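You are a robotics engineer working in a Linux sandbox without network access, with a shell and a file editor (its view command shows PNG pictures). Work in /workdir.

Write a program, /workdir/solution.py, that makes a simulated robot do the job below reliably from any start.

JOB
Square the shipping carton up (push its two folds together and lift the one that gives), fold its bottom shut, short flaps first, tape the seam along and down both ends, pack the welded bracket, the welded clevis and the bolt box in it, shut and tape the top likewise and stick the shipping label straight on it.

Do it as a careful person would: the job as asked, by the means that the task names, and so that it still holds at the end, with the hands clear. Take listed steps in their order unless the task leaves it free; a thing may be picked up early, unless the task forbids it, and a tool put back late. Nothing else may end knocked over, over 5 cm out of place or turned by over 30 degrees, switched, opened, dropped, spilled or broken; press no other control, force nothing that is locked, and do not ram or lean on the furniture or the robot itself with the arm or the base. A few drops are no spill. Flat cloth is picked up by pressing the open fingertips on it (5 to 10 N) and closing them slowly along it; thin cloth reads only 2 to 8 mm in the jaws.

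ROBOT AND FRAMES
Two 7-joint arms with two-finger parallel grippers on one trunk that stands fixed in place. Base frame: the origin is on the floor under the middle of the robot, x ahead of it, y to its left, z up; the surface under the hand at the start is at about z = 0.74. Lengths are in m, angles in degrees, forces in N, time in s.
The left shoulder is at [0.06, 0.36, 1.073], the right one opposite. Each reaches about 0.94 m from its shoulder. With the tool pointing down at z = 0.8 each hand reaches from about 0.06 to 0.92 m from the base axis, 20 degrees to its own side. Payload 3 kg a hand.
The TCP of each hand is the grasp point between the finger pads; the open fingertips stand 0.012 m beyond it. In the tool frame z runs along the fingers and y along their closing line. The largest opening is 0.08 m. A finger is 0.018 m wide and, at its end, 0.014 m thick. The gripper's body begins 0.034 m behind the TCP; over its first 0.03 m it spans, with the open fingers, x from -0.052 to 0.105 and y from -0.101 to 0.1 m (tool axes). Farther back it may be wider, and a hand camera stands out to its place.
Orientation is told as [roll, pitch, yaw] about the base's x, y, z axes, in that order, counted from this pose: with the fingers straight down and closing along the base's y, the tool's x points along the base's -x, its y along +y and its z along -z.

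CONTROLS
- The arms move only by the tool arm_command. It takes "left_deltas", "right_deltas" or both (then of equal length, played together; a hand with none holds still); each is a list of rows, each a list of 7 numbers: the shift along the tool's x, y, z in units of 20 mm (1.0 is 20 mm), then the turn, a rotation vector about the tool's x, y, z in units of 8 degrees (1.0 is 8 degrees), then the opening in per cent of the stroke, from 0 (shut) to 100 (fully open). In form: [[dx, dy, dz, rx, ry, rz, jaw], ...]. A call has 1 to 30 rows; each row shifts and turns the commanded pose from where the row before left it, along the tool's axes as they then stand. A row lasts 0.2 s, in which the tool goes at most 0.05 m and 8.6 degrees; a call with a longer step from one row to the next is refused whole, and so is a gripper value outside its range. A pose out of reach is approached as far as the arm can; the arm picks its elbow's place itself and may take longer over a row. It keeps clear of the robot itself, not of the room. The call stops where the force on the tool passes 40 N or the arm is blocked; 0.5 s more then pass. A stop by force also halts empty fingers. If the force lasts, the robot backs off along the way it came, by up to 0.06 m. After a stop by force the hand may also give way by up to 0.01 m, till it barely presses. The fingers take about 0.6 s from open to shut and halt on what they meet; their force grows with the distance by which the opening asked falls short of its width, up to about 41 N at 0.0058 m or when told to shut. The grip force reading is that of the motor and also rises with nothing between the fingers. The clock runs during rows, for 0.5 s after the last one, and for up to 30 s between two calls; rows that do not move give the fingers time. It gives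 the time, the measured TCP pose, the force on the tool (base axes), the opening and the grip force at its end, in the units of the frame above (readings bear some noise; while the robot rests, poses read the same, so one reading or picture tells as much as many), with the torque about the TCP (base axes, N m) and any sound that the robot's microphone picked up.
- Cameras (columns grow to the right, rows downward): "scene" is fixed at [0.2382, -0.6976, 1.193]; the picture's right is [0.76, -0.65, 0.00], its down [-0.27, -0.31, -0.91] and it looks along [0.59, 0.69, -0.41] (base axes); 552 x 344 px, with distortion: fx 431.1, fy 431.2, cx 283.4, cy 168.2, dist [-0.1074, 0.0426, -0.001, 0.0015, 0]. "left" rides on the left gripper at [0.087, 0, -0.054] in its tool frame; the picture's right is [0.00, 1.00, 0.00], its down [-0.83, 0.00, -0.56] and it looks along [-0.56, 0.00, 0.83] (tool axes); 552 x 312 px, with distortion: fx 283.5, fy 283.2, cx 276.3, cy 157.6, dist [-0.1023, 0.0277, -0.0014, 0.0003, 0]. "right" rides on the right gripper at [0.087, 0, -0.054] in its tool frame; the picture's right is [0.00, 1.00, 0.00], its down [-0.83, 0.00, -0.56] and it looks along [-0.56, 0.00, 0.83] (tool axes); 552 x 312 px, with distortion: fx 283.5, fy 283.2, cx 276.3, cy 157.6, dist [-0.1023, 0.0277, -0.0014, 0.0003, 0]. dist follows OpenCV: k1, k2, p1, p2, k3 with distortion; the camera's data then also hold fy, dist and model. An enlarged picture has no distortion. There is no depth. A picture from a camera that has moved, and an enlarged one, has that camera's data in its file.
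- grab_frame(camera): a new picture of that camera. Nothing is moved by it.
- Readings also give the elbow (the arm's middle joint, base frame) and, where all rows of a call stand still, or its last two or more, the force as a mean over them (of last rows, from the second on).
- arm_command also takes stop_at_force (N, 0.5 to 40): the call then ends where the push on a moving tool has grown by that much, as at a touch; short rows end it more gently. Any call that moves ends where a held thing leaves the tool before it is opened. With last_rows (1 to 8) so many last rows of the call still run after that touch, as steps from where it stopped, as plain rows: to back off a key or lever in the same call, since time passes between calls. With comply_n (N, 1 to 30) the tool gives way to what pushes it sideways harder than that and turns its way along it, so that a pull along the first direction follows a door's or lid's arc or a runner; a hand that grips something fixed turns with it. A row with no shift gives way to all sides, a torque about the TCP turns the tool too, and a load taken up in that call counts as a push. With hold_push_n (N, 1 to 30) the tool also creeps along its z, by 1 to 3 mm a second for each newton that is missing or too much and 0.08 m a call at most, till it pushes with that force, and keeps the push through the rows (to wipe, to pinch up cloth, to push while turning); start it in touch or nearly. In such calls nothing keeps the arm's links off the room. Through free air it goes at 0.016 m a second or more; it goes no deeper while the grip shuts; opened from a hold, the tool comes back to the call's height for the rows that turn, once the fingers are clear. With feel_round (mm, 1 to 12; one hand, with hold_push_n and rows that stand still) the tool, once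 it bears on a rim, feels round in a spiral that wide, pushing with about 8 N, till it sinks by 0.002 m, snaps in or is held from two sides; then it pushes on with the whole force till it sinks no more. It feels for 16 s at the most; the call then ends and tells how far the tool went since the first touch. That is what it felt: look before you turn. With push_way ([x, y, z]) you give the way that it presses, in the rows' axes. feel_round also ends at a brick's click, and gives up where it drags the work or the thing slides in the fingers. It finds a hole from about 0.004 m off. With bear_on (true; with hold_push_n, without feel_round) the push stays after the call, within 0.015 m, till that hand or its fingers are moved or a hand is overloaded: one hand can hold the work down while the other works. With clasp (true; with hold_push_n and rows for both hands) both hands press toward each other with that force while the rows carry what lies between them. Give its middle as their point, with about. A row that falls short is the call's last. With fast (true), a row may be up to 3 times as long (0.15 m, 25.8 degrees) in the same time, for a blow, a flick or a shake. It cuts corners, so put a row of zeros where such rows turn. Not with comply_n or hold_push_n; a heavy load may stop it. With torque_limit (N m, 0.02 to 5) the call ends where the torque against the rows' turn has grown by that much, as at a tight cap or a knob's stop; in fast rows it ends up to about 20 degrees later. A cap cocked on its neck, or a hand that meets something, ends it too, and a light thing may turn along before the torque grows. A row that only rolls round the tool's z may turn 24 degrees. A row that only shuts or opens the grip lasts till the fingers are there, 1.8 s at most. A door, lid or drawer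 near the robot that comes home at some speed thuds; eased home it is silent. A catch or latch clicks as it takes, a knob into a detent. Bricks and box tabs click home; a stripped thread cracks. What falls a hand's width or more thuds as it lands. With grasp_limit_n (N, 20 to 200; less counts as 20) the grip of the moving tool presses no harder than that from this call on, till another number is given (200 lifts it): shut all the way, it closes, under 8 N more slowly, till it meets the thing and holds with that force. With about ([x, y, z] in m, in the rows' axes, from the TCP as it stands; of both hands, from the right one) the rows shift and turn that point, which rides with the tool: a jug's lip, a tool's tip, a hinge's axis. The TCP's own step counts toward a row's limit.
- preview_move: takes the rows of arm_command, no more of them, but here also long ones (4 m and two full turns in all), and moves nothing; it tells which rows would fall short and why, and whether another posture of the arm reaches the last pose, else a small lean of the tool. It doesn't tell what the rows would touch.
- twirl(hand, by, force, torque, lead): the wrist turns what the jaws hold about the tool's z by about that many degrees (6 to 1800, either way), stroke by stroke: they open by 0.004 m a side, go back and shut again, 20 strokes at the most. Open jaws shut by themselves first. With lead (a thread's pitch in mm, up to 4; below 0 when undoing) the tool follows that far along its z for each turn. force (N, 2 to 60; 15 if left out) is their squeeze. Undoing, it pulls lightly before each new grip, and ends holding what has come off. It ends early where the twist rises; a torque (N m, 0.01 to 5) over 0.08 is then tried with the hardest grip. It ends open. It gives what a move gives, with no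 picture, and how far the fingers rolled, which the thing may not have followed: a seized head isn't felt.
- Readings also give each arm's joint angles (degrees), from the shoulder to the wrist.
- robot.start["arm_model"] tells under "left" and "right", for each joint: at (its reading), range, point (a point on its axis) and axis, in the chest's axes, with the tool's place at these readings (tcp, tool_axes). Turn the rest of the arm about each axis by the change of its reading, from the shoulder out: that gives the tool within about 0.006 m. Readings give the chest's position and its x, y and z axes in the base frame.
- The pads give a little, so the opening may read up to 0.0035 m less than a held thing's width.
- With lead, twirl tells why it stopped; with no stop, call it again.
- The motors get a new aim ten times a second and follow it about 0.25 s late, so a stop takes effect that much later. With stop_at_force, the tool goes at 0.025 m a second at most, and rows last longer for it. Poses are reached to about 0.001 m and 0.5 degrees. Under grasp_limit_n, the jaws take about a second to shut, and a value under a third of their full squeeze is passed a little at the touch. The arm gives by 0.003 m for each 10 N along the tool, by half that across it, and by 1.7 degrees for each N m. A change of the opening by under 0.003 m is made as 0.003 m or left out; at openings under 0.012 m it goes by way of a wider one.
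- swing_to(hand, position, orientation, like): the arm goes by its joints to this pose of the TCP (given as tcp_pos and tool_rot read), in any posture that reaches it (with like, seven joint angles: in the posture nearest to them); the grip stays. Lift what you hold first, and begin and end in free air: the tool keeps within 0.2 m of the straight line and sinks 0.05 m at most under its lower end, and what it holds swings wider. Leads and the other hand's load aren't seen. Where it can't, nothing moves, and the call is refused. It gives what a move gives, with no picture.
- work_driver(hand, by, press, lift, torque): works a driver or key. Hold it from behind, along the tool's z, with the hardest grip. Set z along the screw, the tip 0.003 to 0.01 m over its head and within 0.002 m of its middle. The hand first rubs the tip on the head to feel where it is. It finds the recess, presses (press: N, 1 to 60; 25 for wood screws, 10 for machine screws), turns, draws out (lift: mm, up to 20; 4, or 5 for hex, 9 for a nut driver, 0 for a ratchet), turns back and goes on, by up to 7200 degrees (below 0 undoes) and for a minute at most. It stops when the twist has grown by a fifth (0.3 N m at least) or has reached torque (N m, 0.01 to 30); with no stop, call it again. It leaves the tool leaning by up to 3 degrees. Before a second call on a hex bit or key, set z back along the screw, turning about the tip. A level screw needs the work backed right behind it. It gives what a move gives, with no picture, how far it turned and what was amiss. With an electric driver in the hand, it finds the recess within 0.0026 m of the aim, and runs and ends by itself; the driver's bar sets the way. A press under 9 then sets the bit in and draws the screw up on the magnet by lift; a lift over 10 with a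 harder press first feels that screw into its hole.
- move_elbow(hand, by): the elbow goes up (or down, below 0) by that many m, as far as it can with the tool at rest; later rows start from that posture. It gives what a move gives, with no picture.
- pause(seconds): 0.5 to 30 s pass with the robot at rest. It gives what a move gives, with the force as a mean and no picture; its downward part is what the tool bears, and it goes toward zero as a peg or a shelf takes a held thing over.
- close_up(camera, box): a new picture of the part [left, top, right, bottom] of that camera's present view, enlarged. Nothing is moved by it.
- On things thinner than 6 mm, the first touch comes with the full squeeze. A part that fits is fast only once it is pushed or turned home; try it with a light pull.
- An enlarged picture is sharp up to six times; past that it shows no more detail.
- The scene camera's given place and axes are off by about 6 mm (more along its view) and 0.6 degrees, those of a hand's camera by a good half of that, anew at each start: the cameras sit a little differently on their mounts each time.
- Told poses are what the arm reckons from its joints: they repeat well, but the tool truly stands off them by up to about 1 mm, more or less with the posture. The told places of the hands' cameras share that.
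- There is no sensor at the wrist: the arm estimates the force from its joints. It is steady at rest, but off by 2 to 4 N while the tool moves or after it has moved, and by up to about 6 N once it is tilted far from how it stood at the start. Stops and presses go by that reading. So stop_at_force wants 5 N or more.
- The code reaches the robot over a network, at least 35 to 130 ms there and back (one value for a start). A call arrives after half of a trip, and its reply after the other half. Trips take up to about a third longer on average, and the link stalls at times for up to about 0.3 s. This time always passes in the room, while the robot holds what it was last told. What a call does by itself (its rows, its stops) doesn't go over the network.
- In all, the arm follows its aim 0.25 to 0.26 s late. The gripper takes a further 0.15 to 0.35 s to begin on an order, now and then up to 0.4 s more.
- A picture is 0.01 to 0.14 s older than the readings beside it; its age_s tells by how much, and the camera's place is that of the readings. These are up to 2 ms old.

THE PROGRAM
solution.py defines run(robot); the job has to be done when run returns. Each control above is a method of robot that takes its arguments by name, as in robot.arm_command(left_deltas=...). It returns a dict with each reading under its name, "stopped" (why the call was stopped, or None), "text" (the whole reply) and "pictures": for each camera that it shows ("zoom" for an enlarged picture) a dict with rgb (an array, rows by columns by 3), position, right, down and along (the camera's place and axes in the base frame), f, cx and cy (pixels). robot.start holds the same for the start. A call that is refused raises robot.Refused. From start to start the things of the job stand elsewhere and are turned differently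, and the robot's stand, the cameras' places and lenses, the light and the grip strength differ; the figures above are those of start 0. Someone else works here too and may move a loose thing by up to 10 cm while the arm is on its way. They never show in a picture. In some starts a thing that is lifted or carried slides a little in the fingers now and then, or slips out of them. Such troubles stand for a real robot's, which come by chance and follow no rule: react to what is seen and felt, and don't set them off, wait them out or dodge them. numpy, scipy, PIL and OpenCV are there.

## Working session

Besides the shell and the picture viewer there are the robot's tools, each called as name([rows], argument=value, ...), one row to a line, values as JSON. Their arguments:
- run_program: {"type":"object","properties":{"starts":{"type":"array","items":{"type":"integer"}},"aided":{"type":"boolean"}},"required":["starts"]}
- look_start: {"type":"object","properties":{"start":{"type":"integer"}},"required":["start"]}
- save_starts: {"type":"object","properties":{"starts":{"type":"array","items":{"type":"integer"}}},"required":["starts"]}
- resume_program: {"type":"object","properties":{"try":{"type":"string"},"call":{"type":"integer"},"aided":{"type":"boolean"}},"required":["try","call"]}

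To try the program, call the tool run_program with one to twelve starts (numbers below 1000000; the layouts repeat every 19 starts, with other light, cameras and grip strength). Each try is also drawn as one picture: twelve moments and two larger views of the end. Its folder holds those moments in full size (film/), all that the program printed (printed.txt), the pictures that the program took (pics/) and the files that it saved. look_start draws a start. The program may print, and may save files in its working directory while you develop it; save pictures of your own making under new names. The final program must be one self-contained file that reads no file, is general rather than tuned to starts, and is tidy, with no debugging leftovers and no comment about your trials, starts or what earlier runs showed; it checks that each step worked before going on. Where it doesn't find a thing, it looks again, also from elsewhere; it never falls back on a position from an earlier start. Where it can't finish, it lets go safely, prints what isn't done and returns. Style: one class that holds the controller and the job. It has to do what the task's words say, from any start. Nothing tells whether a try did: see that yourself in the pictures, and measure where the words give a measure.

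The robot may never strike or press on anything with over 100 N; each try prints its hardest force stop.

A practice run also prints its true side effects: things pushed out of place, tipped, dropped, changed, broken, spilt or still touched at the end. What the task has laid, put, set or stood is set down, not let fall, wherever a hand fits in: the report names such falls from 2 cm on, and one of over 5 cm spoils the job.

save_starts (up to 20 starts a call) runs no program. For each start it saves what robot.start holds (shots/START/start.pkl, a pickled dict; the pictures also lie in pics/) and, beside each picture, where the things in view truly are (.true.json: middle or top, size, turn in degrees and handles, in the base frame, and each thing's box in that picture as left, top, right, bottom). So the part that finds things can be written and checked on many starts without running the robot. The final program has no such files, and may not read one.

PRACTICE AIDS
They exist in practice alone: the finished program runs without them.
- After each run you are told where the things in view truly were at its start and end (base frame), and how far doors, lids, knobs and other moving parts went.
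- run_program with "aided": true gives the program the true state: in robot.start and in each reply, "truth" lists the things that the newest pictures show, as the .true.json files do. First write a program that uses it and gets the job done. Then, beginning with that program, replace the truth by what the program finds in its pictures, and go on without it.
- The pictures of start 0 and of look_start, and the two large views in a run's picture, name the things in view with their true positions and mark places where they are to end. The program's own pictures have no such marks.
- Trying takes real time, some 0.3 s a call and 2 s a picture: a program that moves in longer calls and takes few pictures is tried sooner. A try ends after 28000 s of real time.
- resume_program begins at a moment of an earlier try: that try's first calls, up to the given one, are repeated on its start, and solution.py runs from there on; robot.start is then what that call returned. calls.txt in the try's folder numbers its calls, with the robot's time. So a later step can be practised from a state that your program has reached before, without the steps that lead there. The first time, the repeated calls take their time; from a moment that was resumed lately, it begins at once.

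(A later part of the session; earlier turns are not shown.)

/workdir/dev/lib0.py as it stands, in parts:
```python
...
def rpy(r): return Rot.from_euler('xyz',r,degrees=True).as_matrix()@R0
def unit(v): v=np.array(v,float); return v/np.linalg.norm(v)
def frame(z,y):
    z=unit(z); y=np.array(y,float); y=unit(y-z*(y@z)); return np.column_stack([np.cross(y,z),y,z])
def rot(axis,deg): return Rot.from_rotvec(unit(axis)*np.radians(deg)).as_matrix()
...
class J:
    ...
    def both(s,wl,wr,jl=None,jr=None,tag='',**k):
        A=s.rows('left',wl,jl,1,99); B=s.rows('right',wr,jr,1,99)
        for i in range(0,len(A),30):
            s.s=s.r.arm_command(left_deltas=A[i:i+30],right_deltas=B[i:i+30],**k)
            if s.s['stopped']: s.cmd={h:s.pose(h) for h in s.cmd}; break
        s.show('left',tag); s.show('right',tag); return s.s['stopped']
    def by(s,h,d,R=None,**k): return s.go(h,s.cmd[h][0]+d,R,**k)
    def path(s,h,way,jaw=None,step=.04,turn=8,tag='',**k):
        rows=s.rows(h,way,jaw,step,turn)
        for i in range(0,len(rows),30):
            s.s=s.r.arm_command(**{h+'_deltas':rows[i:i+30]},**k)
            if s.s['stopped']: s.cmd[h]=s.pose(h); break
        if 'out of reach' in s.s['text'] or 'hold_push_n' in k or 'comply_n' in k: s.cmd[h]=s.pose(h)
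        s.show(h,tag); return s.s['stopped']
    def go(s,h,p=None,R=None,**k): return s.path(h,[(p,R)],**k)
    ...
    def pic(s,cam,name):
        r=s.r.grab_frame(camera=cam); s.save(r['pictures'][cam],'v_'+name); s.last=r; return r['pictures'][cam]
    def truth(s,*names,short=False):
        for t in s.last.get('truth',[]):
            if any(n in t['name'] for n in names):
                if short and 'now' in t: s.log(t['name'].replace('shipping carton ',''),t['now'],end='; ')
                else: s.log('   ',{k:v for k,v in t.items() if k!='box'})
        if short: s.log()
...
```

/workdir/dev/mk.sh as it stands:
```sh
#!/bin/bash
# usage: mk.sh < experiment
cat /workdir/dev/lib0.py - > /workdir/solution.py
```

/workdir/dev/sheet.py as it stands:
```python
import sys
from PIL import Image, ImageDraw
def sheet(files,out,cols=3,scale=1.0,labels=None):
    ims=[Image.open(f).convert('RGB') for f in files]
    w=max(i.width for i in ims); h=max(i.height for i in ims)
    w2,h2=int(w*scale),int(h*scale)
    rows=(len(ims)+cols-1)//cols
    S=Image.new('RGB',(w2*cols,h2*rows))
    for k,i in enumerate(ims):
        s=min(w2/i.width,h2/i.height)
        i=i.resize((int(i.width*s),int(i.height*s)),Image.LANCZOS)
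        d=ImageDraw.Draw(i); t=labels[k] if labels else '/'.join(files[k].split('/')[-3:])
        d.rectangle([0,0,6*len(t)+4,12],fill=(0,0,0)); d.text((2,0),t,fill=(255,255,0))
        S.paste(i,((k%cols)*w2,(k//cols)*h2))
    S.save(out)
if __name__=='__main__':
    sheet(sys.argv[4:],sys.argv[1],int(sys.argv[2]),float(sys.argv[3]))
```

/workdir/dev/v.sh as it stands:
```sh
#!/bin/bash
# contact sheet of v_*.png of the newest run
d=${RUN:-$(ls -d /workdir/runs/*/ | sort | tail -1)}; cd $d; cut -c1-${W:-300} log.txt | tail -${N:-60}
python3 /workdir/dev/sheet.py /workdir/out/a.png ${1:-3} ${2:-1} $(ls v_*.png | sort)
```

```bash
cd /workdir; dev/v.sh
```

```text
 t=3.1 l p=729.3 51.9 850.8 e=-0.7 -0.1 0.8 r=-0 -0 -90 er=-0.1 0.1 -0.0 F=0.5 1.3 -0.5 T=-0.13 0.19 0.09 w=56.1 g=0.1 q=12 50 18 78 -16 55 -57
 t=4.8 l p=729.4 51.7 753.1 e=-0.6 -0.3 0.1 r=-0 -0 -90 er=-0.1 0.2 -0.0 F=-1.9 1.7 -0.4 T=-0.23 -0.14 -0.03 w=56.1 g=0.0 q=13 61 16 74 -18 48 -57
 t=7.8 r p=719.4 -354.9 870.9 e=-0.6 0.1 0.9 r=-0 -0 -90 er=-0.1 0.2 0.1 F=-1.6 -0.9 -0.2 T=0.21 -0.04 0.07 w=56.1 g=0.0 q=9 34 -10 102 8 46 86
 t=9.5 r p=719.8 -354.9 753.7 e=-0.2 0.1 0.7 r=-0 -0 -90 er=-0.1 0.2 0.1 F=-1.0 0.6 0.3 T=0.03 0.01 0.09 w=56.1 g=0.1 q=8 47 -8 98 10 35 84
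 t=13.0 r p=719.4 -333.0 754.0 e=0.0 0.0 0.0 r=-0 -0 -90 er=0.0 0.0 0.0 F=-0.3 -1.6 -0.5 T=0.06 -0.04 0.01 w=56.1 g=0.0 q=10 47 -8 98 10 35 86 stopped in row 15 (right hand): the force on the tool changed by as much as was asked; the commanded pose now lies on the row's line, as far along as 
 t=13.0 l p=730.1 54.3 753.0 e=0.1 2.3 0.0 r=-0 0 -90 er=-0.0 0.1 -0.0 F=-1.8 2.7 -0.4 T=-0.34 -0.18 0.10 w=56.1 g=0.2 q=13 60 15 74 -18 48 -57 stopped in row 15 (right hand): the force on the tool changed by as much as was asked; the commanded pose now lies on the row's line, as far along as 
 t=14.2 r p=719.7 -331.2 754.0 e=0.3 -3.2 0.0 r=-0 -0 -90 er=-0.1 0.0 -0.2 F=0.8 -4.1 -1.1 T=-0.12 0.10 0.03 w=55.8 g=0.0 q=10 47 -8 98 10 35 87
 t=14.2 l p=730.3 55.9 753.0 e=0.3 3.9 0.0 r=-0 0 -90 er=0.1 0.2 -0.1 F=-1.5 6.3 -0.2 T=-0.34 -0.20 -0.14 w=56.1 g=0.5 q=13 60 15 74 -18 48 -57
 t=14.9 r p=719.5 -331.2 754.0 e=0.1 -3.2 0.0 r=-0 -0 -90 er=-0.1 0.0 -0.2 F=0.9 -4.6 -1.2 T=-0.14 0.10 0.02 w=56.1 g=0.2 q=10 47 -8 98 10 35 87
 t=15.7 r p=719.5 -331.2 754.0 e=0.1 -3.2 0.0 r=-0 -0 -90 er=-0.1 0.0 -0.2 F=0.9 -4.6 -1.2 T=-0.14 0.13 0.02 w=56.1 g=0.3 q=10 47 -8 98 10 35 87
 t=15.7 l p=730.3 55.9 753.1 e=0.3 3.9 0.1 r=-0 0 -90 er=0.1 0.2 -0.1 F=-1.6 6.5 -0.1 T=-0.35 -0.20 -0.13 w=56.1 g=0.1 q=13 60 15 74 -18 48 -57
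left wall 2.0; right wall 2.0; 
arc10 t=17.9 r p=719.8 -329.6 774.7 e=0.4 -3.8 -0.1 r=0 0 -90 er=0.0 0.0 -0.1 F=-0.5 -6.7 -0.4 T=0.08 0.06 0.20 w=56.1 g=0.1 q=11 44 -8 100 10 37 87
 t=17.9 l p=730.4 56.7 753.1 e=0.4 4.7 0.1 r=-0 0 -90 er=0.1 0.2 0.0 F=-1.6 8.0 -0.1 T=-0.36 -0.21 -0.12 w=56.1 g=0.4 q=13 60 15 74 -18 48 -57
right wall 2.0; 
arc25 t=20.1 r p=719.7 -322.4 812.9 e=0.3 -8.4 0.7 r=0 -0 -90 er=-0.3 0.0 -0.2 F=-2.0 -14.4 1.9 T=0.12 0.03 0.12 w=56.1 g=0.1 q=12 40 -9 101 9 40 88
 t=20.1 l p=730.8 59.5 752.8 e=0.8 7.5 -0.2 r=-0 0 -90 er=0.4 0.1 -0.1 F=-1.3 12.4 -0.7 T=-0.19 -0.22 -0.24 w=56.1 g=0.3 q=13 60 15 74 -18 48 -57
right wall 2.0; 
arc45 t=22.6 r p=720.6 -305.7 859.1 e=0.0 0.0 0.0 r=0 -1 -90 er=0.0 0.0 0.0 F=-1.0 -2.5 -0.4 T=0.02 0.14 0.06 w=56.1 g=0.0 q=14 36 -11 101 7 44 91 stops so far: 1, the hardest at 40 N stopped in row 7 (right hand): the force on the tool passed its limit at 40 N (the readings are from after the stop)
 t=22.6 l p=731.4 65.8 752.8 e=1.4 13.8 -0.2 r=0 3 -91 er=2.8 -0.5 -0.6 F=-1.3 4.1 0.3 T=-0.32 -0.09 0.01 w=56.1 g=0.0 q=14 60 14 74 -20 49 -56 stops so far: 1, the hardest at 40 N stopped in row 7 (right hand): the force on the tool passed its limit at 40 N (the readings are from after the stop); t
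right wall 2.0; 
arc60 t=24.3 r p=720.7 -293.5 871.6 e=0.0 0.0 0.0 r=0 -1 -90 er=0.0 0.0 0.0 F=-0.2 -4.1 1.6 T=0.29 0.28 0.17 w=56.1 g=0.1 q=15 34 -11 100 7 46 92 stops so far: 2, the hardest at 42 N stopped in row 5 (right hand): the force on the tool passed its limit at 42 N (the readings are from after the stop);
 t=24.3 l p=732.7 73.8 752.9 e=2.7 21.8 -0.1 r=1 5 -91 er=4.6 -0.7 -0.8 F=0.3 5.9 1.1 T=-0.28 0.03 0.11 w=56.1 g=0.0 q=14 60 13 75 -21 49 -56 stops so far: 2, the hardest at 42 N stopped in row 5 (right hand): the force on the tool passed its limit at 42 N (the readings are from after the stop); the
right wall 2.0; 
 t=25.5 r p=720.9 -342.1 872.1 e=0.2 1.4 0.5 r=0 -0 -90 er=0.3 -0.0 -0.1 F=-0.1 0.0 0.2 T=0.18 0.08 0.10 w=56.1 g=0.1 q=12 34 -11 101 8 46 87 stops so far: 2, the hardest at 42 N
right wall 2.0; 
```

View /workdir/out/a.png

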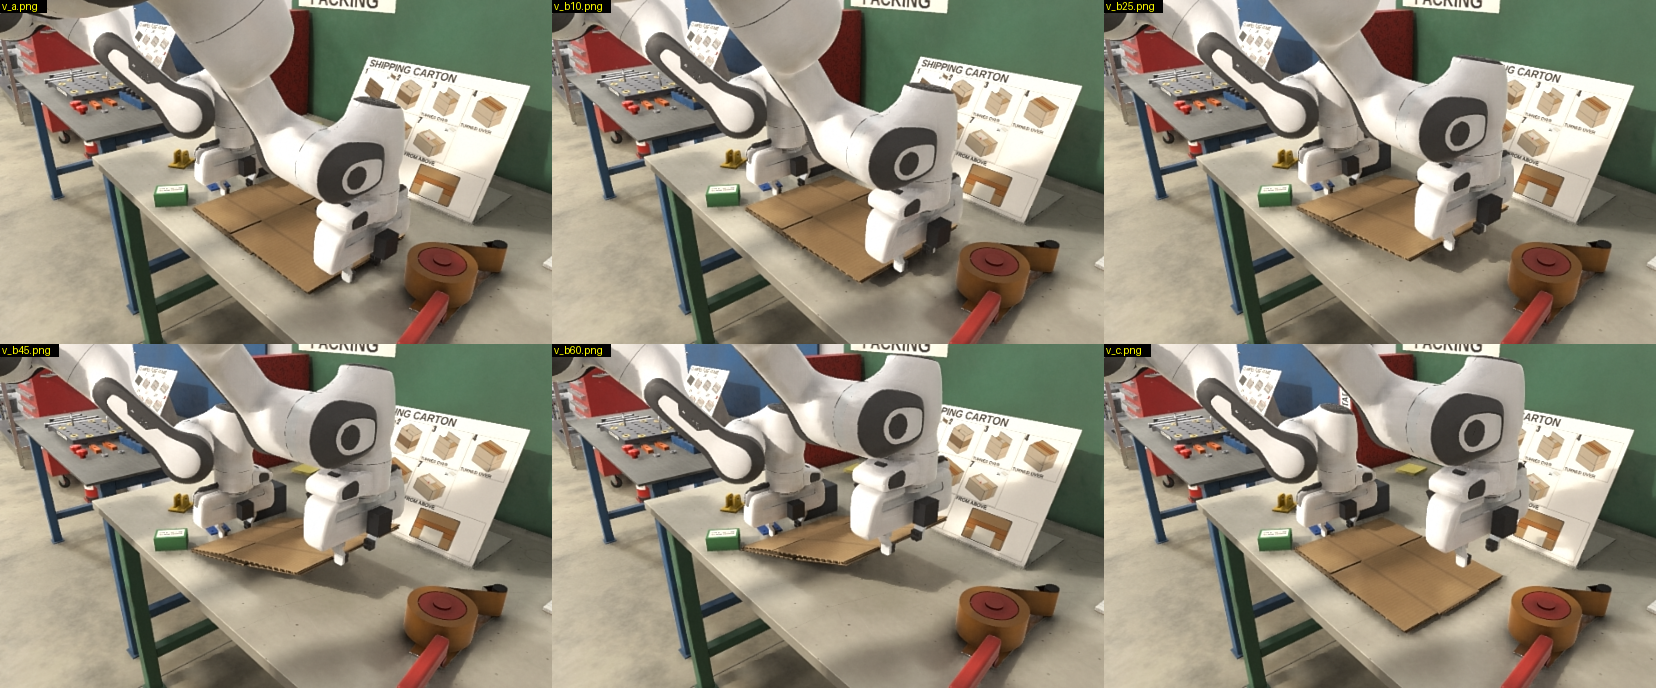

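```bash
cd /workdir; dev/mk.sh <<'E'
def run(robot):
    j=J(robot); L,Rr='left','right'
    Rv=rpy([0,0,-90])
    j.go(L,[0.73,0.047,0.85],Rv,jaw=70); j.go(L,[0.73,0.047,0.753],step=.02)
    j.go(Rr,[0.73,-0.352,0.87],Rv,jaw=70); j.go(Rr,[0.73,-0.352,0.753],step=.02)
    def sq(dl,dr,dz,tag):
        j.both([(j.cmd[L][0]+np.array([0,-dl,0])*k/4,None) for k in range(1,5)],[(j.cmd[Rr][0]+np.array([0,dr,dz])*k/4,None) for k in range(1,5)],tag=tag)
        j.pic('scene',tag); j.truth('right wall',short=True)
    sq(.008,.012,0,'a'); sq(0,0,.008,'b')
    for k in range(4): sq(.0035,.0035,0,f'c{k}')
    for k in range(3): sq(.0,.0,.006,f'd{k}')
E
```

```text
(no output)
```

run_program(starts=[0], aided=true)

```text
start 0: the program ran to its end; ended at 24 s after 22 calls; force stops 0; side effects: dp carton is still touched; dp carton right is still touched; dp carton left is still touched; picture: runs/008_start0/film.png
truly, at the start (base frame, m): shipping carton middle [0.73, -0.075, 0.742], turned -90.0 degrees; welded bracket middle [0.712, 0.127, 0.759], turned -101.0 degrees; shipping carton inside top [0.685, -0.075, 0.818], turned -90.0 degrees; welded clevis middle [0.706, 0.284, 0.759], turned 32.0 degrees; bolt box middle [0.587, 0.106, 0.756], turned 147.0 degrees; shipping label middle [0.82, 0.14, 0.815], turned -90.0 degrees; shipping carton back bottom flap middle [0.641, -0.225, 0.751], turned to 0.0 degrees (shut 90.0, open 0.0); shipping carton right bottom flap middle [0.645, -0.26, 0.744], turned to -0.0 degrees (shut 90.0, open 0.0); shipping carton back wall middle [0.73, -0.225, 0.751], turned to 178.0 degrees (shut 90.0, open 0.0); shipping carton right wall middle [0.73, -0.26, 0.744], turned to 2.0 degrees (shut 90.0, open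 0.0); shipping carton front bottom flap middle [0.641, -0.075, 0.742], turned to 0.0 degrees (shut 90.0, open 0.0); shipping carton left bottom flap middle [0.645, -0.04, 0.748], turned to 0.0 degrees (shut 90.0, open 0.0); shipping carton back top flap middle [0.819, -0.225, 0.751], turned to 0.0 degrees (shut 90.0, open 0.0); shipping carton right top flap middle [0.815, -0.26, 0.744], turned to -0.0 degrees (shut 90.0, open 0.0); label feeder middle [0.846, 0.14, 0.777], turned -90.0 degrees; shipping carton left wall middle [0.73, -0.04, 0.748], turned to 2.0 degrees (shut 90.0, open 0.0)
truly, at the end (base frame, m): shipping carton middle [0.733, -0.077, 0.742], turned -90.0 degrees; welded bracket middle [0.756, 0.206, 0.759], turned -101.0 degrees; shipping carton inside top [0.688, -0.077, 0.818], turned -90.0 degrees; welded clevis middle [0.706, 0.284, 0.759], turned 32.0 degrees; bolt box middle [0.587, 0.106, 0.756], turned 147.0 degrees; shipping label middle [0.82, 0.14, 0.815], turned -90.0 degrees; shipping carton left wall middle [0.733, -0.04, 0.762], turned to 12.8 degrees (shut 90.0, open 0.0); shipping carton right wall middle [0.732, -0.261, 0.758], turned to 12.8 degrees (shut 90.0, open 0.0); red tape gun middle [0.744, -0.456, 0.769], turned 10.0 degrees; shipping carton left top flap middle [0.818, -0.04, 0.762], turned to 0.0 degrees (shut 90.0, open 0.0); shipping carton left bottom flap middle [0.648, -0.039, 0.762], turned to 0.0 degrees (shut 90.0, open 0.0); shipping carton back wall middle [0.732, -0.223, 0.779], turned to 167.2 degrees (shut 90.0, open 0.0); shipping carton right bottom flap middle [0.647, -0.26, 0.758], turned to -0.0 degrees (shut 90.0, open 0.0); shipping carton front top flap middle [0.822, -0.078, 0.742], turned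 to 0.0 degrees (shut 90.0, open 0.0); shipping carton back bottom flap middle [0.643, -0.223, 0.779], turned to 0.0 degrees (shut 90.0, open 0.0); shipping carton back top flap middle [0.821, -0.224, 0.779], turned to 0.0 degrees (shut 90.0, open 0.0)
truly, parts that move: shipping carton back bottom flap turns from 90 (shut) to 0 (open) degrees: 0 at the start, 0 to 0 on the way, 0 at the end; shipping carton right bottom flap turns from 90 (shut) to 0 (open) degrees: -0 at the start, -0 to -0 on the way, -0 at the end; shipping carton back wall turns from 90 (shut) to 0 (open) degrees: 178 at the start, 167.2 to 178 on the way, 167.2 at the end; shipping carton right wall turns from 90 (shut) to 0 (open) degrees: 2 at the start, 2 to 12.8 on the way, 12.8 at the end; shipping carton front bottom flap turns from 90 (shut) to 0 (open) degrees: 0 at the start, 0 to 0 on the way, 0 at the end; shipping carton left bottom flap turns from 90 (shut) to 0 (open) degrees: 0 at the start, 0 to 0 on the way, 0 at the end; shipping carton back top flap turns from 90 (shut) to 0 (open) degrees: 0 at the start, 0 to 0 on the way, 0 at the end; shipping carton right top flap turns from 90 (shut) to 0 (open) degrees: -0 at the start, -0 to -0 on the way, -0 at the end
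```

```bash
cd /workdir; W=130 dev/v.sh
```

```text
 t=3.0 l p=729.5 46.8 849.6 e=-0.5 -0.2 -0.4 r=0 -0 -90 er=-0.1 0.0 -0.1 F=0.2 1.1 -0.7 T=-0.16 0.09 0.20 w=56.1 g=0.1 q=12 51 18 
 t=4.6 l p=730.2 46.6 753.6 e=0.2 -0.4 0.6 r=0 -0 -90 er=-0.1 0.0 -0.1 F=-1.2 1.2 0.1 T=-0.18 0.02 -0.07 w=56.1 g=0.0 q=14 61 16 7
 t=7.5 r p=729.8 -353.0 870.3 e=-0.2 -1.0 0.3 r=0 -0 -90 er=-0.1 0.0 -0.1 F=-0.3 -0.1 0.0 T=0.14 0.15 0.08 w=56.1 g=0.1 q=9 35 -10
 t=9.3 r p=729.1 -352.3 754.2 e=-0.9 -0.3 1.2 r=-0 0 -90 er=0.0 0.1 -0.1 F=-0.5 0.0 0.3 T=0.08 0.00 0.04 w=56.1 g=0.1 q=8 48 -8 96
a t=10.7 l p=730.1 42.1 753.3 e=0.1 3.1 0.3 r=0 0 -90 er=0.1 -0.0 -0.1 F=-0.6 8.6 0.6 T=-0.08 0.15 -0.12 w=56.1 g=0.1 q=14 62 15 7
a t=10.7 r p=729.0 -344.7 753.2 e=-1.0 -4.7 0.2 r=-0 -0 -90 er=-0.2 0.1 -0.1 F=0.1 -8.7 0.5 T=0.31 0.15 0.14 w=56.1 g=0.0 q=9 48 -
right wall 2.0; 
b t=12.2 l p=730.0 42.4 753.3 e=0.0 3.4 0.3 r=0 0 -90 er=0.2 -0.0 -0.1 F=-1.2 9.3 0.8 T=-0.07 0.06 -0.12 w=56.1 g=0.6 q=14 62 15 7
b t=12.2 r p=729.4 -344.3 761.2 e=-0.6 -4.3 0.2 r=-0 -0 -90 er=-0.3 0.1 -0.1 F=1.0 -7.4 -0.5 T=0.08 0.28 0.02 w=56.1 g=0.0 q=9 47 
right wall 2.0; 
c0 t=14.0 l p=731.3 42.4 753.3 e=1.3 6.9 0.3 r=-0 0 -90 er=0.4 0.1 -0.2 F=-2.4 15.0 1.6 T=-0.13 -0.10 -0.20 w=56.1 g=0.2 q=14 62 1
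c0 t=14.0 r p=729.7 -344.3 761.5 e=-0.3 -7.8 0.5 r=-0 -0 -90 er=-0.4 0.1 -0.2 F=1.4 -14.0 -0.6 T=0.08 0.29 0.10 w=56.1 g=0.0 q=9 4
right wall 2.0; 
c1 t=15.6 l p=731.7 42.2 753.4 e=1.7 10.2 0.4 r=-0 1 -90 er=0.6 0.1 -0.1 F=-2.1 20.7 1.9 T=-0.05 -0.04 -0.25 w=56.1 g=0.3 q=15 62 
c1 t=15.6 r p=730.2 -344.1 762.1 e=0.2 -11.1 1.1 r=0 -1 -90 er=-0.6 0.0 -0.2 F=0.9 -19.6 -0.2 T=0.02 0.26 0.22 w=56.1 g=0.0 q=10 4
right wall 2.0; 
c2 t=17.2 l p=732.7 41.6 753.4 e=2.7 13.1 0.4 r=-0 1 -90 er=0.9 0.1 -0.3 F=-2.8 27.3 2.6 T=-0.01 -0.07 -0.45 w=56.1 g=0.1 q=15 62 
c2 t=17.2 r p=730.1 -344.3 762.3 e=0.1 -14.8 1.3 r=0 -1 -90 er=-0.8 0.0 -0.4 F=2.2 -25.2 0.8 T=-0.04 0.42 0.24 w=56.1 g=0.0 q=10 4
right wall 5.4; 
c3 t=19.0 l p=733.6 41.4 753.5 e=3.6 16.4 0.5 r=-0 1 -90 er=1.1 0.1 -0.4 F=-4.3 34.5 4.3 T=0.00 0.04 -0.60 w=56.1 g=0.3 q=15 62 15
c3 t=19.0 r p=730.0 -344.4 762.4 e=0.0 -18.4 1.4 r=0 -1 -90 er=-1.0 0.0 -0.5 F=1.3 -32.4 2.1 T=-0.07 0.33 0.30 w=56.1 g=0.0 q=10 4
right wall 5.5; 
d0 t=20.7 l p=733.6 41.3 753.5 e=3.6 16.3 0.5 r=-0 1 -90 er=1.1 0.1 -0.3 F=-1.2 34.1 3.5 T=-0.02 0.07 -0.56 w=56.1 g=0.3 q=15 62 1
d0 t=20.7 r p=730.4 -343.9 768.0 e=0.4 -17.9 1.0 r=0 -1 -90 er=-0.9 0.0 -0.5 F=-1.1 -31.1 2.9 T=0.03 0.01 0.26 w=56.1 g=0.0 q=10 4
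right wall 7.6; 
d1 t=22.3 l p=733.6 41.3 753.5 e=3.6 16.3 0.5 r=-0 1 -90 er=1.1 0.1 -0.3 F=-1.2 34.0 3.8 T=-0.02 0.07 -0.56 w=56.1 g=0.1 q=15 62 1
d1 t=22.3 r p=730.4 -342.8 775.3 e=0.4 -16.8 2.3 r=0 -1 -90 er=-0.9 0.0 -0.5 F=-0.7 -30.2 2.4 T=-0.03 0.11 0.19 w=56.1 g=0.0 q=10 
right wall 10.5; 
d2 t=23.9 l p=733.5 41.0 753.4 e=3.5 16.0 0.4 r=-0 1 -90 er=1.0 0.1 -0.3 F=-1.3 33.6 3.2 T=-0.08 0.07 -0.53 w=56.1 g=0.5 q=15 62 1
d2 t=23.9 r p=730.5 -342.3 781.5 e=0.5 -16.3 2.5 r=0 -1 -90 er=-0.9 0.0 -0.4 F=-0.1 -29.0 2.5 T=-0.07 0.16 0.27 w=56.1 g=0.0 q=10 
right wall 12.8; 
```

```bash
cd /workdir; dev/mk.sh <<'E'
def run(robot):
    j=J(robot); L,Rr='left','right'
    Rv=rpy([0,0,-90])
    j.go(L,[0.73,0.047,0.85],Rv,jaw=70); j.go(L,[0.73,0.047,0.753],step=.02)
    j.go(Rr,[0.73,-0.352,0.87],Rv,jaw=70); j.go(Rr,[0.73,-0.352,0.753],step=.02)
    def poses(a,sq):
        t=np.radians(a); yl=0.042; yr=-0.3445+0.15*(np.cos(np.radians(2))-np.cos(t)); zr=0.753+0.15*(np.sin(t)-np.sin(np.radians(2)))
        return [0.73,yl-sq,0.753],[0.73,yr+sq,zr]
    def seq(s,tag):
        A=[poses(*k) for k in s]
        j.both([(a[0],None) for a in A],[(a[1],None) for a in A],tag=tag); j.pic('scene',tag); j.truth('right wall',short=True)
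    seq([(2,.002),(2,.005),(3,.007),(5,.008),(5,.012),(5,.016),(5,.017),(7,.017),(10,.014),(13,.010),(16,.006),(20,.004)],'a')
    seq([(a,.003) for a in range(24,49,4)],'b')
    j.by(Rr,[0,-.03,0]); j.pic('scene','c'); j.truth('right wall',short=True)
    j.by(L,[0,0.005,0]); j.pic('scene','c2'); j.truth('right wall',short=True)
    seq([(a,.002) for a in (44,48,52,56,60,64,68,72,76,80,84,88,92)],'d')
    j.by(Rr,[0,-.03,0]); j.pic('scene','e'); j.truth('right wall',short=True)
    robot.pause(seconds=20); j.pic('scene','f'); j.truth('right wall','shipping carton',short=True)
E
```

```text
(no output)
```

run_program(starts=[0], aided=true)

```text
start 0: the program ran to its end; ended at 42 s after 18 calls; force stops 0; side effects: none; picture: runs/009_start0/film.png
truly, at the start (base frame, m): shipping carton middle [0.73, -0.075, 0.742], turned -90.0 degrees; welded bracket middle [0.712, 0.127, 0.759], turned -101.0 degrees; shipping carton inside top [0.685, -0.075, 0.818], turned -90.0 degrees; welded clevis middle [0.706, 0.284, 0.759], turned 32.0 degrees; bolt box middle [0.587, 0.106, 0.756], turned 147.0 degrees; shipping label middle [0.82, 0.14, 0.815], turned -90.0 degrees; shipping carton back bottom flap middle [0.641, -0.225, 0.751], turned to 0.0 degrees (shut 90.0, open 0.0); shipping carton right bottom flap middle [0.645, -0.26, 0.744], turned to -0.0 degrees (shut 90.0, open 0.0); shipping carton back wall middle [0.73, -0.225, 0.751], turned to 178.0 degrees (shut 90.0, open 0.0); shipping carton right wall middle [0.73, -0.26, 0.744], turned to 2.0 degrees (shut 90.0, open 0.0); shipping carton front bottom flap middle [0.641, -0.075, 0.742], turned to 0.0 degrees (shut 90.0, open 0.0); shipping carton left bottom flap middle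 [0.645, -0.04, 0.748], turned to 0.0 degrees (shut 90.0, open 0.0); shipping carton back top flap middle [0.819, -0.225, 0.751], turned to 0.0 degrees (shut 90.0, open 0.0); shipping carton right top flap middle [0.815, -0.26, 0.744], turned to -0.0 degrees (shut 90.0, open 0.0); label feeder middle [0.846, 0.14, 0.777], turned -90.0 degrees; shipping carton left wall middle [0.73, -0.04, 0.748], turned to 2.0 degrees (shut 90.0, open 0.0)
truly, at the end (base frame, m): shipping carton middle [0.729, -0.079, 0.742], turned -90.0 degrees; welded bracket middle [0.712, 0.127, 0.759], turned -101.0 degrees; shipping carton inside top [0.684, -0.079, 0.818], turned -90.0 degrees; welded clevis middle [0.706, 0.284, 0.759], turned 32.0 degrees; bolt box middle [0.587, 0.106, 0.756], turned 147.0 degrees; shipping label middle [0.82, 0.14, 0.815], turned -90.0 degrees; shipping carton left wall middle [0.729, -0.042, 0.761], turned to 12.2 degrees (shut 90.0, open 0.0); shipping carton left top flap middle [0.814, -0.042, 0.761], turned to 0.0 degrees (shut 90.0, open 0.0); shipping carton left bottom flap middle [0.644, -0.042, 0.761], turned to 0.0 degrees (shut 90.0, open 0.0); shipping carton back wall middle [0.729, -0.226, 0.777], turned to 167.8 degrees (shut 90.0, open 0.0); shipping carton right wall middle [0.729, -0.263, 0.758], turned to 12.2 degrees (shut 90.0, open 0.0); shipping carton front top flap middle [0.818, -0.079, 0.742], turned to 0.0 degrees (shut 90.0, open 0.0); shipping carton back top flap middle [0.818, -0.226, 0.777], turned to 0.0 degrees (shut 90.0, open 0.0); shipping carton front bottom flap middle [0.64, -0.079, 0.742], turned to 0.0 degrees (shut 90.0, open 0.0); shipping carton back bottom flap middle [0.64, -0.226, 0.777], turned to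 0.0 degrees (shut 90.0, open 0.0); label feeder middle [0.846, 0.14, 0.777], turned -90.0 degrees
truly, parts that move: shipping carton back bottom flap turns from 90 (shut) to 0 (open) degrees: 0 at the start, 0 to 0 on the way, 0 at the end; shipping carton right bottom flap turns from 90 (shut) to 0 (open) degrees: -0 at the start, -0 to -0 on the way, -0 at the end; shipping carton back wall turns from 90 (shut) to 0 (open) degrees: 178 at the start, 131.1 to 178 on the way, 167.8 at the end; shipping carton right wall turns from 90 (shut) to 0 (open) degrees: 2 at the start, 2 to 48.9 on the way, 12.2 at the end; shipping carton front bottom flap turns from 90 (shut) to 0 (open) degrees: 0 at the start, 0 to 0 on the way, 0 at the end; shipping carton left bottom flap turns from 90 (shut) to 0 (open) degrees: 0 at the start, 0 to 0 on the way, 0 at the end; shipping carton back top flap turns from 90 (shut) to 0 (open) degrees: 0 at the start, 0 to 0 on the way, 0 at the end; shipping carton right top flap turns from 90 (shut) to 0 (open) degrees: -0 at the start, -0 to -0 on the way, -0 at the end
```

```bash
cd /workdir; N=22 W=130 dev/v.sh 4 .75
```

```text
 t=3.0 l p=729.4 46.9 850.6 e=-0.6 -0.1 0.6 r=-0 -0 -90 er=-0.1 0.1 -0.0 F=0.5 1.4 -0.4 T=-0.16 0.10 0.16 w=56.1 g=0.1 q=12 51 18 
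 t=4.5 l p=729.9 46.7 753.9 e=-0.1 -0.3 0.9 r=0 -0 -90 er=-0.2 -0.0 0.2 F=-1.1 1.3 0.2 T=-0.19 0.06 -0.07 w=56.1 g=0.1 q=14 61 16 
 t=7.5 r p=729.3 -352.6 870.4 e=-0.7 -0.6 0.4 r=-0 0 -90 er=0.1 0.2 0.0 F=-0.4 0.2 -0.2 T=0.14 0.16 0.09 w=56.1 g=0.1 q=9 35 -10 9
 t=9.3 r p=729.6 -352.5 754.0 e=-0.4 -0.5 1.0 r=-0 0 -90 er=-0.0 0.2 0.2 F=-0.6 0.2 0.3 T=0.07 0.00 0.03 w=56.1 g=0.1 q=8 48 -8 96
a t=12.2 l p=731.0 42.6 753.3 e=1.0 4.6 0.3 r=-0 0 -90 er=0.3 0.2 0.0 F=-1.1 12.0 1.6 T=-0.20 -0.11 -0.01 w=56.1 g=0.5 q=14 62 15 
a t=12.2 r p=729.3 -336.8 800.1 e=-0.7 -5.3 1.0 r=0 -0 -90 er=-0.3 0.0 -0.1 F=1.6 -9.8 1.4 T=0.01 0.36 0.05 w=56.1 g=0.0 q=10 43 -
right wall 20.0; 
b t=14.4 l p=730.7 43.8 752.8 e=0.7 4.8 -0.2 r=-0 0 -90 er=0.3 0.1 0.1 F=-1.5 10.9 0.3 T=-0.26 -0.30 0.08 w=56.1 g=0.2 q=14 62 15 
b t=14.4 r p=730.2 -296.2 862.6 e=0.2 -4.2 3.4 r=0 -0 -90 er=-0.1 -0.0 -0.0 F=-1.0 -8.2 6.1 T=0.28 0.21 0.27 w=56.1 g=0.1 q=14 37 
right wall 48.9; 
 t=15.4 r p=729.5 -322.3 859.7 e=-0.5 -0.3 0.5 r=0 0 -90 er=0.1 -0.1 0.1 F=0.1 -0.8 -0.5 T=0.11 0.18 0.20 w=56.1 g=0.0 q=12 36 -10
right wall 29.3; 
 t=16.4 l p=729.9 43.6 753.5 e=-0.1 -0.4 0.5 r=-0 -0 -90 er=-0.1 0.1 -0.1 F=-1.4 2.0 -0.3 T=-0.24 -0.21 -0.08 w=56.1 g=0.1 q=14 61
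right wall 12.0; 
d t=19.9 l p=729.2 40.3 752.8 e=-0.8 0.3 -0.2 r=-0 0 -90 er=0.0 0.1 -0.1 F=-1.2 1.4 -0.7 T=-0.26 -0.06 -0.03 w=56.1 g=0.0 q=14 62 
d t=19.9 r p=729.6 -187.6 897.9 e=-0.4 -0.2 0.2 r=0 0 -90 er=0.0 -0.1 -0.0 F=-1.6 0.0 0.1 T=0.21 -0.07 0.09 w=56.1 g=0.0 q=22 36 -
right wall 12.2; 
 t=21.0 r p=729.9 -217.9 898.3 e=-0.1 -0.5 0.6 r=0 0 -90 er=0.0 -0.2 -0.0 F=-0.1 0.0 -0.9 T=0.19 0.11 0.02 w=56.1 g=0.0 q=20 35 -1
right wall 12.2; 
    {'name': 'shipping carton', 'centre': [0.729, -0.079, 0.742], 'size': [0.22, 0.101, 0.004], 'yaw': -90.0, 'tilt': 0, 'foot_top
    {'name': 'shipping carton inside', 'top': [0.684, -0.079, 0.818], 'size': [0.208, 0.138], 'yaw': -90.0}
left wall 12.2; left top flap 0.0; left bottom flap 0.0; back wall 167.8; right wall 12.2; front top flap 0.0; back top flap 0.0; 
```

View /workdir/out/a.png

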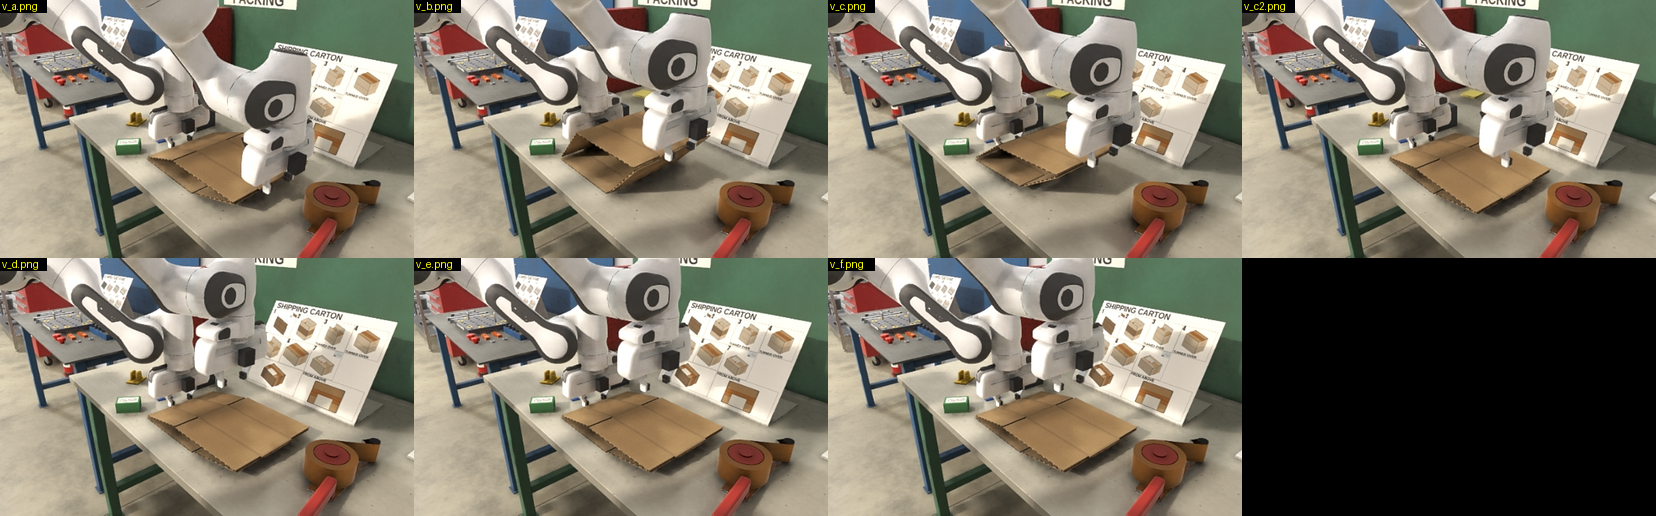

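```bash
cd /workdir; dev/mk.sh <<'E'
def run(robot):
    j=J(robot); L,Rr='left','right'
    Rv=rpy([0,0,-90])
    j.go(L,[0.73,0.047,0.85],Rv,jaw=70); j.go(L,[0.73,0.047,0.753],step=.02)
    j.go(Rr,[0.73,-0.352,0.87],Rv,jaw=70); j.go(Rr,[0.73,-0.352,0.753],step=.02)
    def poses(a,sq):
        t=np.radians(a); tilt=np.interp(a,[20,60,90,120],[0,14,14,30]); zl=np.interp(a,[90,120],[0.753,0.775])+0.009*np.sin(np.radians(tilt))
        RL=rot([1,0,0],-tilt)@Rv; pl=np.array([0.73,0.042,zl])
        pts=pl+np.array([[-.009,0,.012],[-.02,0,-.034],[-.052,0,-.042],[-.044,0,-.11]])@RL.T
        y0=np.min(pts[:,1]+(pts[:,2]-0.741)/np.tan(t)*(a>20)+(a<=20)*np.array([0,1,1,1]))
        y0-=0.009*(a>20)*0
        yr=y0-0.033-0.3445+0.15*(np.cos(np.radians(2))-np.cos(t))-0.012*max(0,-np.cos(t)); zr=0.753+0.15*(np.sin(t)-np.sin(np.radians(2)))-np.interp(a,[60,90],[0,.008])
        return (pl-[0,sq,0],RL),([0.73,yr+sq,zr],Rv)
    def seq(s,tag):
        A=[poses(*k) for k in s]
        j.both([a[0] for a in A],[a[1] for a in A],tag=tag); j.pic('scene',tag); j.truth('right wall','left wall',short=True)
    seq([(2,.002),(2,.005),(3,.007),(5,.008),(5,.012),(5,.016),(5,.017),(7,.017),(10,.014),(13,.010),(16,.006),(20,.003)],'a')
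    seq([(a,.001) for a in range(24,73,4)],'b')
    seq([(a,.0) for a in range(76,93,4)],'c')
    seq([(a,.0) for a in range(88,63,-4)],'d')
    seq([(a,.0) for a in range(64,109,4)],'e')
    seq([(a,.0) for a in range(104,67,-4)],'f')
    seq([(a,.0) for a in range(68,125,4)],'g')
    seq([(a,.0) for a in range(120,71,-4)],'h')
    robot.pause(seconds=20); j.pic('scene','i'); j.truth('right wall',short=True)
E
```

```text
(no output)
```

run_program(starts=[0], aided=true)

```text
start 0: the program ran to its end; ended at 54 s after 22 calls; force stops 0; side effects: dp carton right is still touched; picture: runs/010_start0/film.png
truly, at the start (base frame, m): shipping carton middle [0.73, -0.075, 0.742], turned -90.0 degrees; welded bracket middle [0.712, 0.127, 0.759], turned -101.0 degrees; shipping carton inside top [0.685, -0.075, 0.818], turned -90.0 degrees; welded clevis middle [0.706, 0.284, 0.759], turned 32.0 degrees; bolt box middle [0.587, 0.106, 0.756], turned 147.0 degrees; shipping label middle [0.82, 0.14, 0.815], turned -90.0 degrees; shipping carton back bottom flap middle [0.641, -0.225, 0.751], turned to 0.0 degrees (shut 90.0, open 0.0); shipping carton right bottom flap middle [0.645, -0.26, 0.744], turned to -0.0 degrees (shut 90.0, open 0.0); shipping carton back wall middle [0.73, -0.225, 0.751], turned to 178.0 degrees (shut 90.0, open 0.0); shipping carton right wall middle [0.73, -0.26, 0.744], turned to 2.0 degrees (shut 90.0, open 0.0); shipping carton front bottom flap middle [0.641, -0.075, 0.742], turned to 0.0 degrees (shut 90.0, open 0.0); shipping carton left bottom flap middle [0.645, -0.04, 0.748], turned to 0.0 degrees (shut 90.0, open 0.0); shipping carton back top flap middle [0.819, -0.225, 0.751], turned to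 0.0 degrees (shut 90.0, open 0.0); shipping carton right top flap middle [0.815, -0.26, 0.744], turned to -0.0 degrees (shut 90.0, open 0.0); label feeder middle [0.846, 0.14, 0.777], turned -90.0 degrees; shipping carton left wall middle [0.73, -0.04, 0.748], turned to 2.0 degrees (shut 90.0, open 0.0)
truly, at the end (base frame, m): shipping carton middle [0.73, -0.111, 0.742], turned -90.0 degrees; welded bracket middle [0.711, 0.128, 0.759], turned -100.0 degrees; shipping carton inside top [0.686, -0.111, 0.818], turned -90.0 degrees; welded clevis middle [0.706, 0.284, 0.759], turned 32.0 degrees; bolt box middle [0.587, 0.106, 0.756], turned 147.0 degrees; shipping label middle [0.819, 0.146, 0.815], turned -92.0 degrees; shipping carton right wall middle [0.73, -0.232, 0.818], turned to 83.5 degrees (shut 90.0, open 0.0); shipping carton left wall middle [0.73, -0.008, 0.818], turned to 83.5 degrees (shut 90.0, open 0.0); shipping carton right bottom flap middle [0.646, -0.232, 0.818], turned to -0.0 degrees (shut 90.0, open 0.0); shipping carton right top flap middle [0.815, -0.231, 0.818], turned to -0.0 degrees (shut 90.0, open 0.0); shipping carton left top flap middle [0.815, -0.008, 0.818], turned to 0.0 degrees (shut 90.0, open 0.0); shipping carton left bottom flap middle [0.645, -0.008, 0.818], turned to 0.0 degrees (shut 90.0, open 0.0); shipping carton back wall middle [0.73, -0.128, 0.894], turned to 96.5 degrees (shut 90.0, open 0.0); shipping carton back bottom flap middle [0.641, -0.128, 0.894], turned to 0.0 degrees (shut 90.0, open 0.0); shipping carton back top flap middle [0.819, -0.128, 0.894], turned to 0.0 degrees (shut 90.0, open 0.0); label feeder middle [0.845, 0.145, 0.777], turned -92.0 degrees
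truly, parts that move: shipping carton back bottom flap turns from 90 (shut) to 0 (open) degrees: 0 at the start, 0 to 0 on the way, 0 at the end; shipping carton right bottom flap turns from 90 (shut) to 0 (open) degrees: -0 at the start, -0 to -0 on the way, -0 at the end; shipping carton back wall turns from 90 (shut) to 0 (open) degrees: 178 at the start, 65.7 to 178 on the way, 96.5 at the end; shipping carton right wall turns from 90 (shut) to 0 (open) degrees: 2 at the start, 2 to 114.3 on the way, 83.5 at the end; shipping carton front bottom flap turns from 90 (shut) to 0 (open) degrees: 0 at the start, 0 to 0.1 on the way, 0.1 at the end; shipping carton left bottom flap turns from 90 (shut) to 0 (open) degrees: 0 at the start, 0 to 0 on the way, 0 at the end; shipping carton back top flap turns from 90 (shut) to 0 (open) degrees: 0 at the start, 0 to 0 on the way, 0 at the end; shipping carton right top flap turns from 90 (shut) to 0 (open) degrees: -0 at the start, -0 to -0 on the way, -0 at the end
```

```bash
cd /workdir; N=26 W=110 dev/v.sh 3 .75
```

```text
 t=9.5 r p=729.3 -352.3 753.2 e=-0.7 -0.3 0.2 r=0 0 -90 er=0.0 0.0 0.0 F=-1.3 0.6 0.9 T=0.00 -0.04 0.09 w=56.1
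a t=12.5 l p=730.2 42.7 753.3 e=0.2 3.7 0.3 r=-0 0 -90 er=0.5 0.1 0.0 F=-0.1 9.7 0.5 T=0.07 -0.01 0.07 w=56.1 
a t=12.5 r p=730.0 -337.1 799.8 e=0.0 -4.6 0.7 r=0 -0 -90 er=-0.3 -0.1 -0.1 F=1.2 -10.0 0.7 T=0.20 0.15 0.04 w
left wall 18.8; right wall 18.8; 
b t=16.0 l p=729.3 43.3 755.2 e=-0.7 2.3 0.0 r=-0 -14 -91 er=-0.5 0.2 -0.8 F=-4.1 7.6 -0.2 T=-0.52 -0.18 -0.47
b t=16.0 r p=729.7 -254.7 890.1 e=-0.3 -5.4 2.9 r=0 -0 -90 er=-0.2 -0.0 -0.0 F=-0.6 -9.4 2.9 T=0.22 0.04 0.18 
left wall 71.2; right wall 71.1; 
c t=17.9 l p=730.3 45.3 757.3 e=0.3 3.3 0.5 r=1 -16 -91 er=-0.6 -0.6 -0.9 F=-2.8 8.7 0.0 T=-0.50 -0.30 -0.48 w
c t=17.9 r p=731.3 -227.0 899.0 e=1.3 -4.5 9.3 r=0 0 -90 er=0.0 -0.1 0.2 F=-2.4 -10.8 14.8 T=0.25 0.26 0.42 w=
left wall 89.5; right wall 89.5; 
d t=20.1 l p=729.8 42.4 755.4 e=-0.2 0.4 0.2 r=0 -14 -90 er=-0.0 -0.1 0.0 F=-1.4 2.2 -0.9 T=-0.16 -0.15 -0.02 
d t=20.1 r p=729.7 -261.1 882.2 e=-0.3 -0.4 0.7 r=0 0 -90 er=0.0 -0.1 -0.0 F=-1.6 -0.6 0.3 T=0.17 -0.01 0.09 w
left wall 67.4; right wall 67.4; 
e t=23.3 l p=729.7 41.9 769.7 e=-0.3 -0.1 -0.1 r=-0 -24 -91 er=-0.5 0.2 -0.7 F=-2.8 4.8 -0.9 T=-0.62 -0.17 -0.
e t=23.3 r p=730.7 -207.7 883.8 e=0.7 -5.3 1.4 r=0 -0 -90 er=-0.4 -0.0 0.2 F=-2.6 -10.9 0.2 T=0.05 -0.10 0.41 
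right wall 112.1; left wall 112.1; 
f t=26.1 l p=729.4 42.4 755.3 e=-0.6 0.4 0.1 r=0 -14 -90 er=-0.0 -0.0 -0.2 F=-0.7 1.0 1.0 T=-0.13 -0.14 -0.04 
f t=26.1 r p=729.6 -255.5 885.8 e=-0.4 -0.7 1.1 r=0 0 -90 er=0.0 -0.1 -0.0 F=-0.5 -0.4 0.2 T=0.11 -0.05 0.05 w
left wall 74.9; right wall 74.9; 
g t=30.0 l p=730.2 42.7 780.5 e=0.2 0.7 1.0 r=0 -30 -90 er=-0.2 -0.3 -0.2 F=-2.5 3.1 -0.6 T=-0.36 -0.19 -0.11 
g t=30.0 r p=730.0 -200.6 865.5 e=0.0 -0.1 1.4 r=0 -0 -90 er=-0.1 -0.1 0.0 F=-0.5 -2.4 0.7 T=0.19 0.00 -0.03 w
right wall 114.2; left wall 114.2; 
h t=33.4 l p=730.0 41.6 755.5 e=0.0 -0.4 0.3 r=0 -14 -90 er=0.1 -0.0 -0.1 F=-1.4 2.4 0.2 T=-0.23 -0.11 -0.03 w
h t=33.4 r p=729.0 -250.9 887.4 e=-1.0 -0.6 0.2 r=0 0 -90 er=0.0 0.0 0.0 F=-0.4 1.7 0.1 T=-0.01 0.09 0.16 w=56
right wall 83.8; left wall 83.8; 
right wall 83.5; 
```

View /workdir/out/a.png

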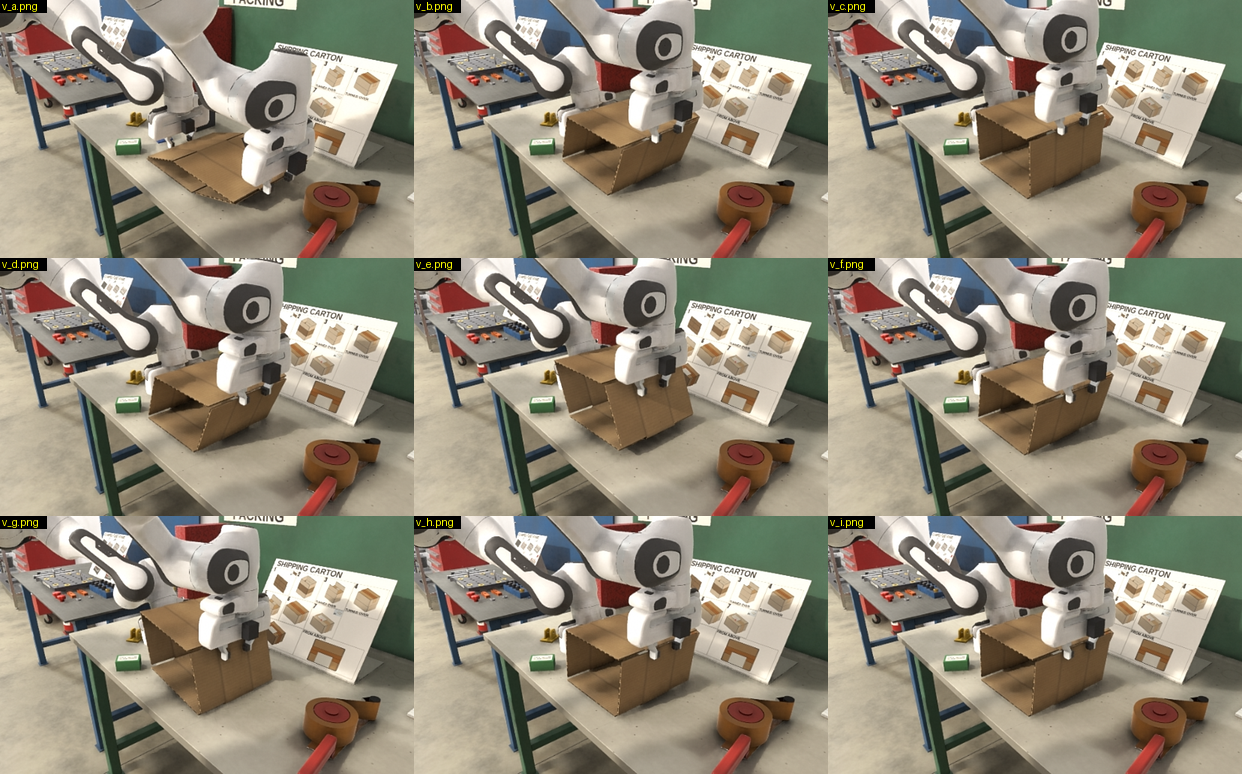

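```bash
cd /workdir; dev/mk.sh <<'E'
def run(robot):
    j=J(robot); L,Rr='left','right'
    def T(tag): j.pic('scene',tag); j.truth('right wall','right bottom','back bottom',short=True)
    j.by(Rr,[0,-.04,0]); j.by(L,[0,0.01,0.0]); j.by(L,[0,0.0,0.2]); T('a'); robot.pause(seconds=10); T('a2')
    j.truth('shipping carton inside')
    # left fingers pin the top of the tube lightly from inside the front flap is not possible: go without
    j.by(Rr,[-.1,0,.08])
    H=np.array([0.683,-0.232,0.835])
    def pose(a,r=.04):
        t=np.radians(a); d=np.array([-np.cos(t),np.sin(t),0]); n=np.array([-np.sin(t),-np.cos(t),0])
        yaw=np.radians(np.interp(a,[0,90,130],[40,15,15])); z=unit([np.cos(yaw),np.sin(yaw),0])
        R=frame(z,np.cross(z,[0,0,1])); 
        return H+r*d+n*0.002-z*.012+n*0.014*abs(n@R[:,1]),R
    p,R=pose(0); j.go(Rr,p+[-.06,-.05,.05],R,jaw=0); j.go(Rr,p+[0,-.02,0]); 
    for k,top in enumerate((60,90,105)):
        j.path(Rr,[pose(a) for a in range(0,top+1,5)],tag=f'to{top}'); T(f'b{k}')
        j.path(Rr,[pose(a) for a in range(top,-1,-5)],tag='back'); T(f'c{k}')
    robot.pause(seconds=20); T('d'); j.truth('shipping carton inside')
E
```

```text
(no output)
```

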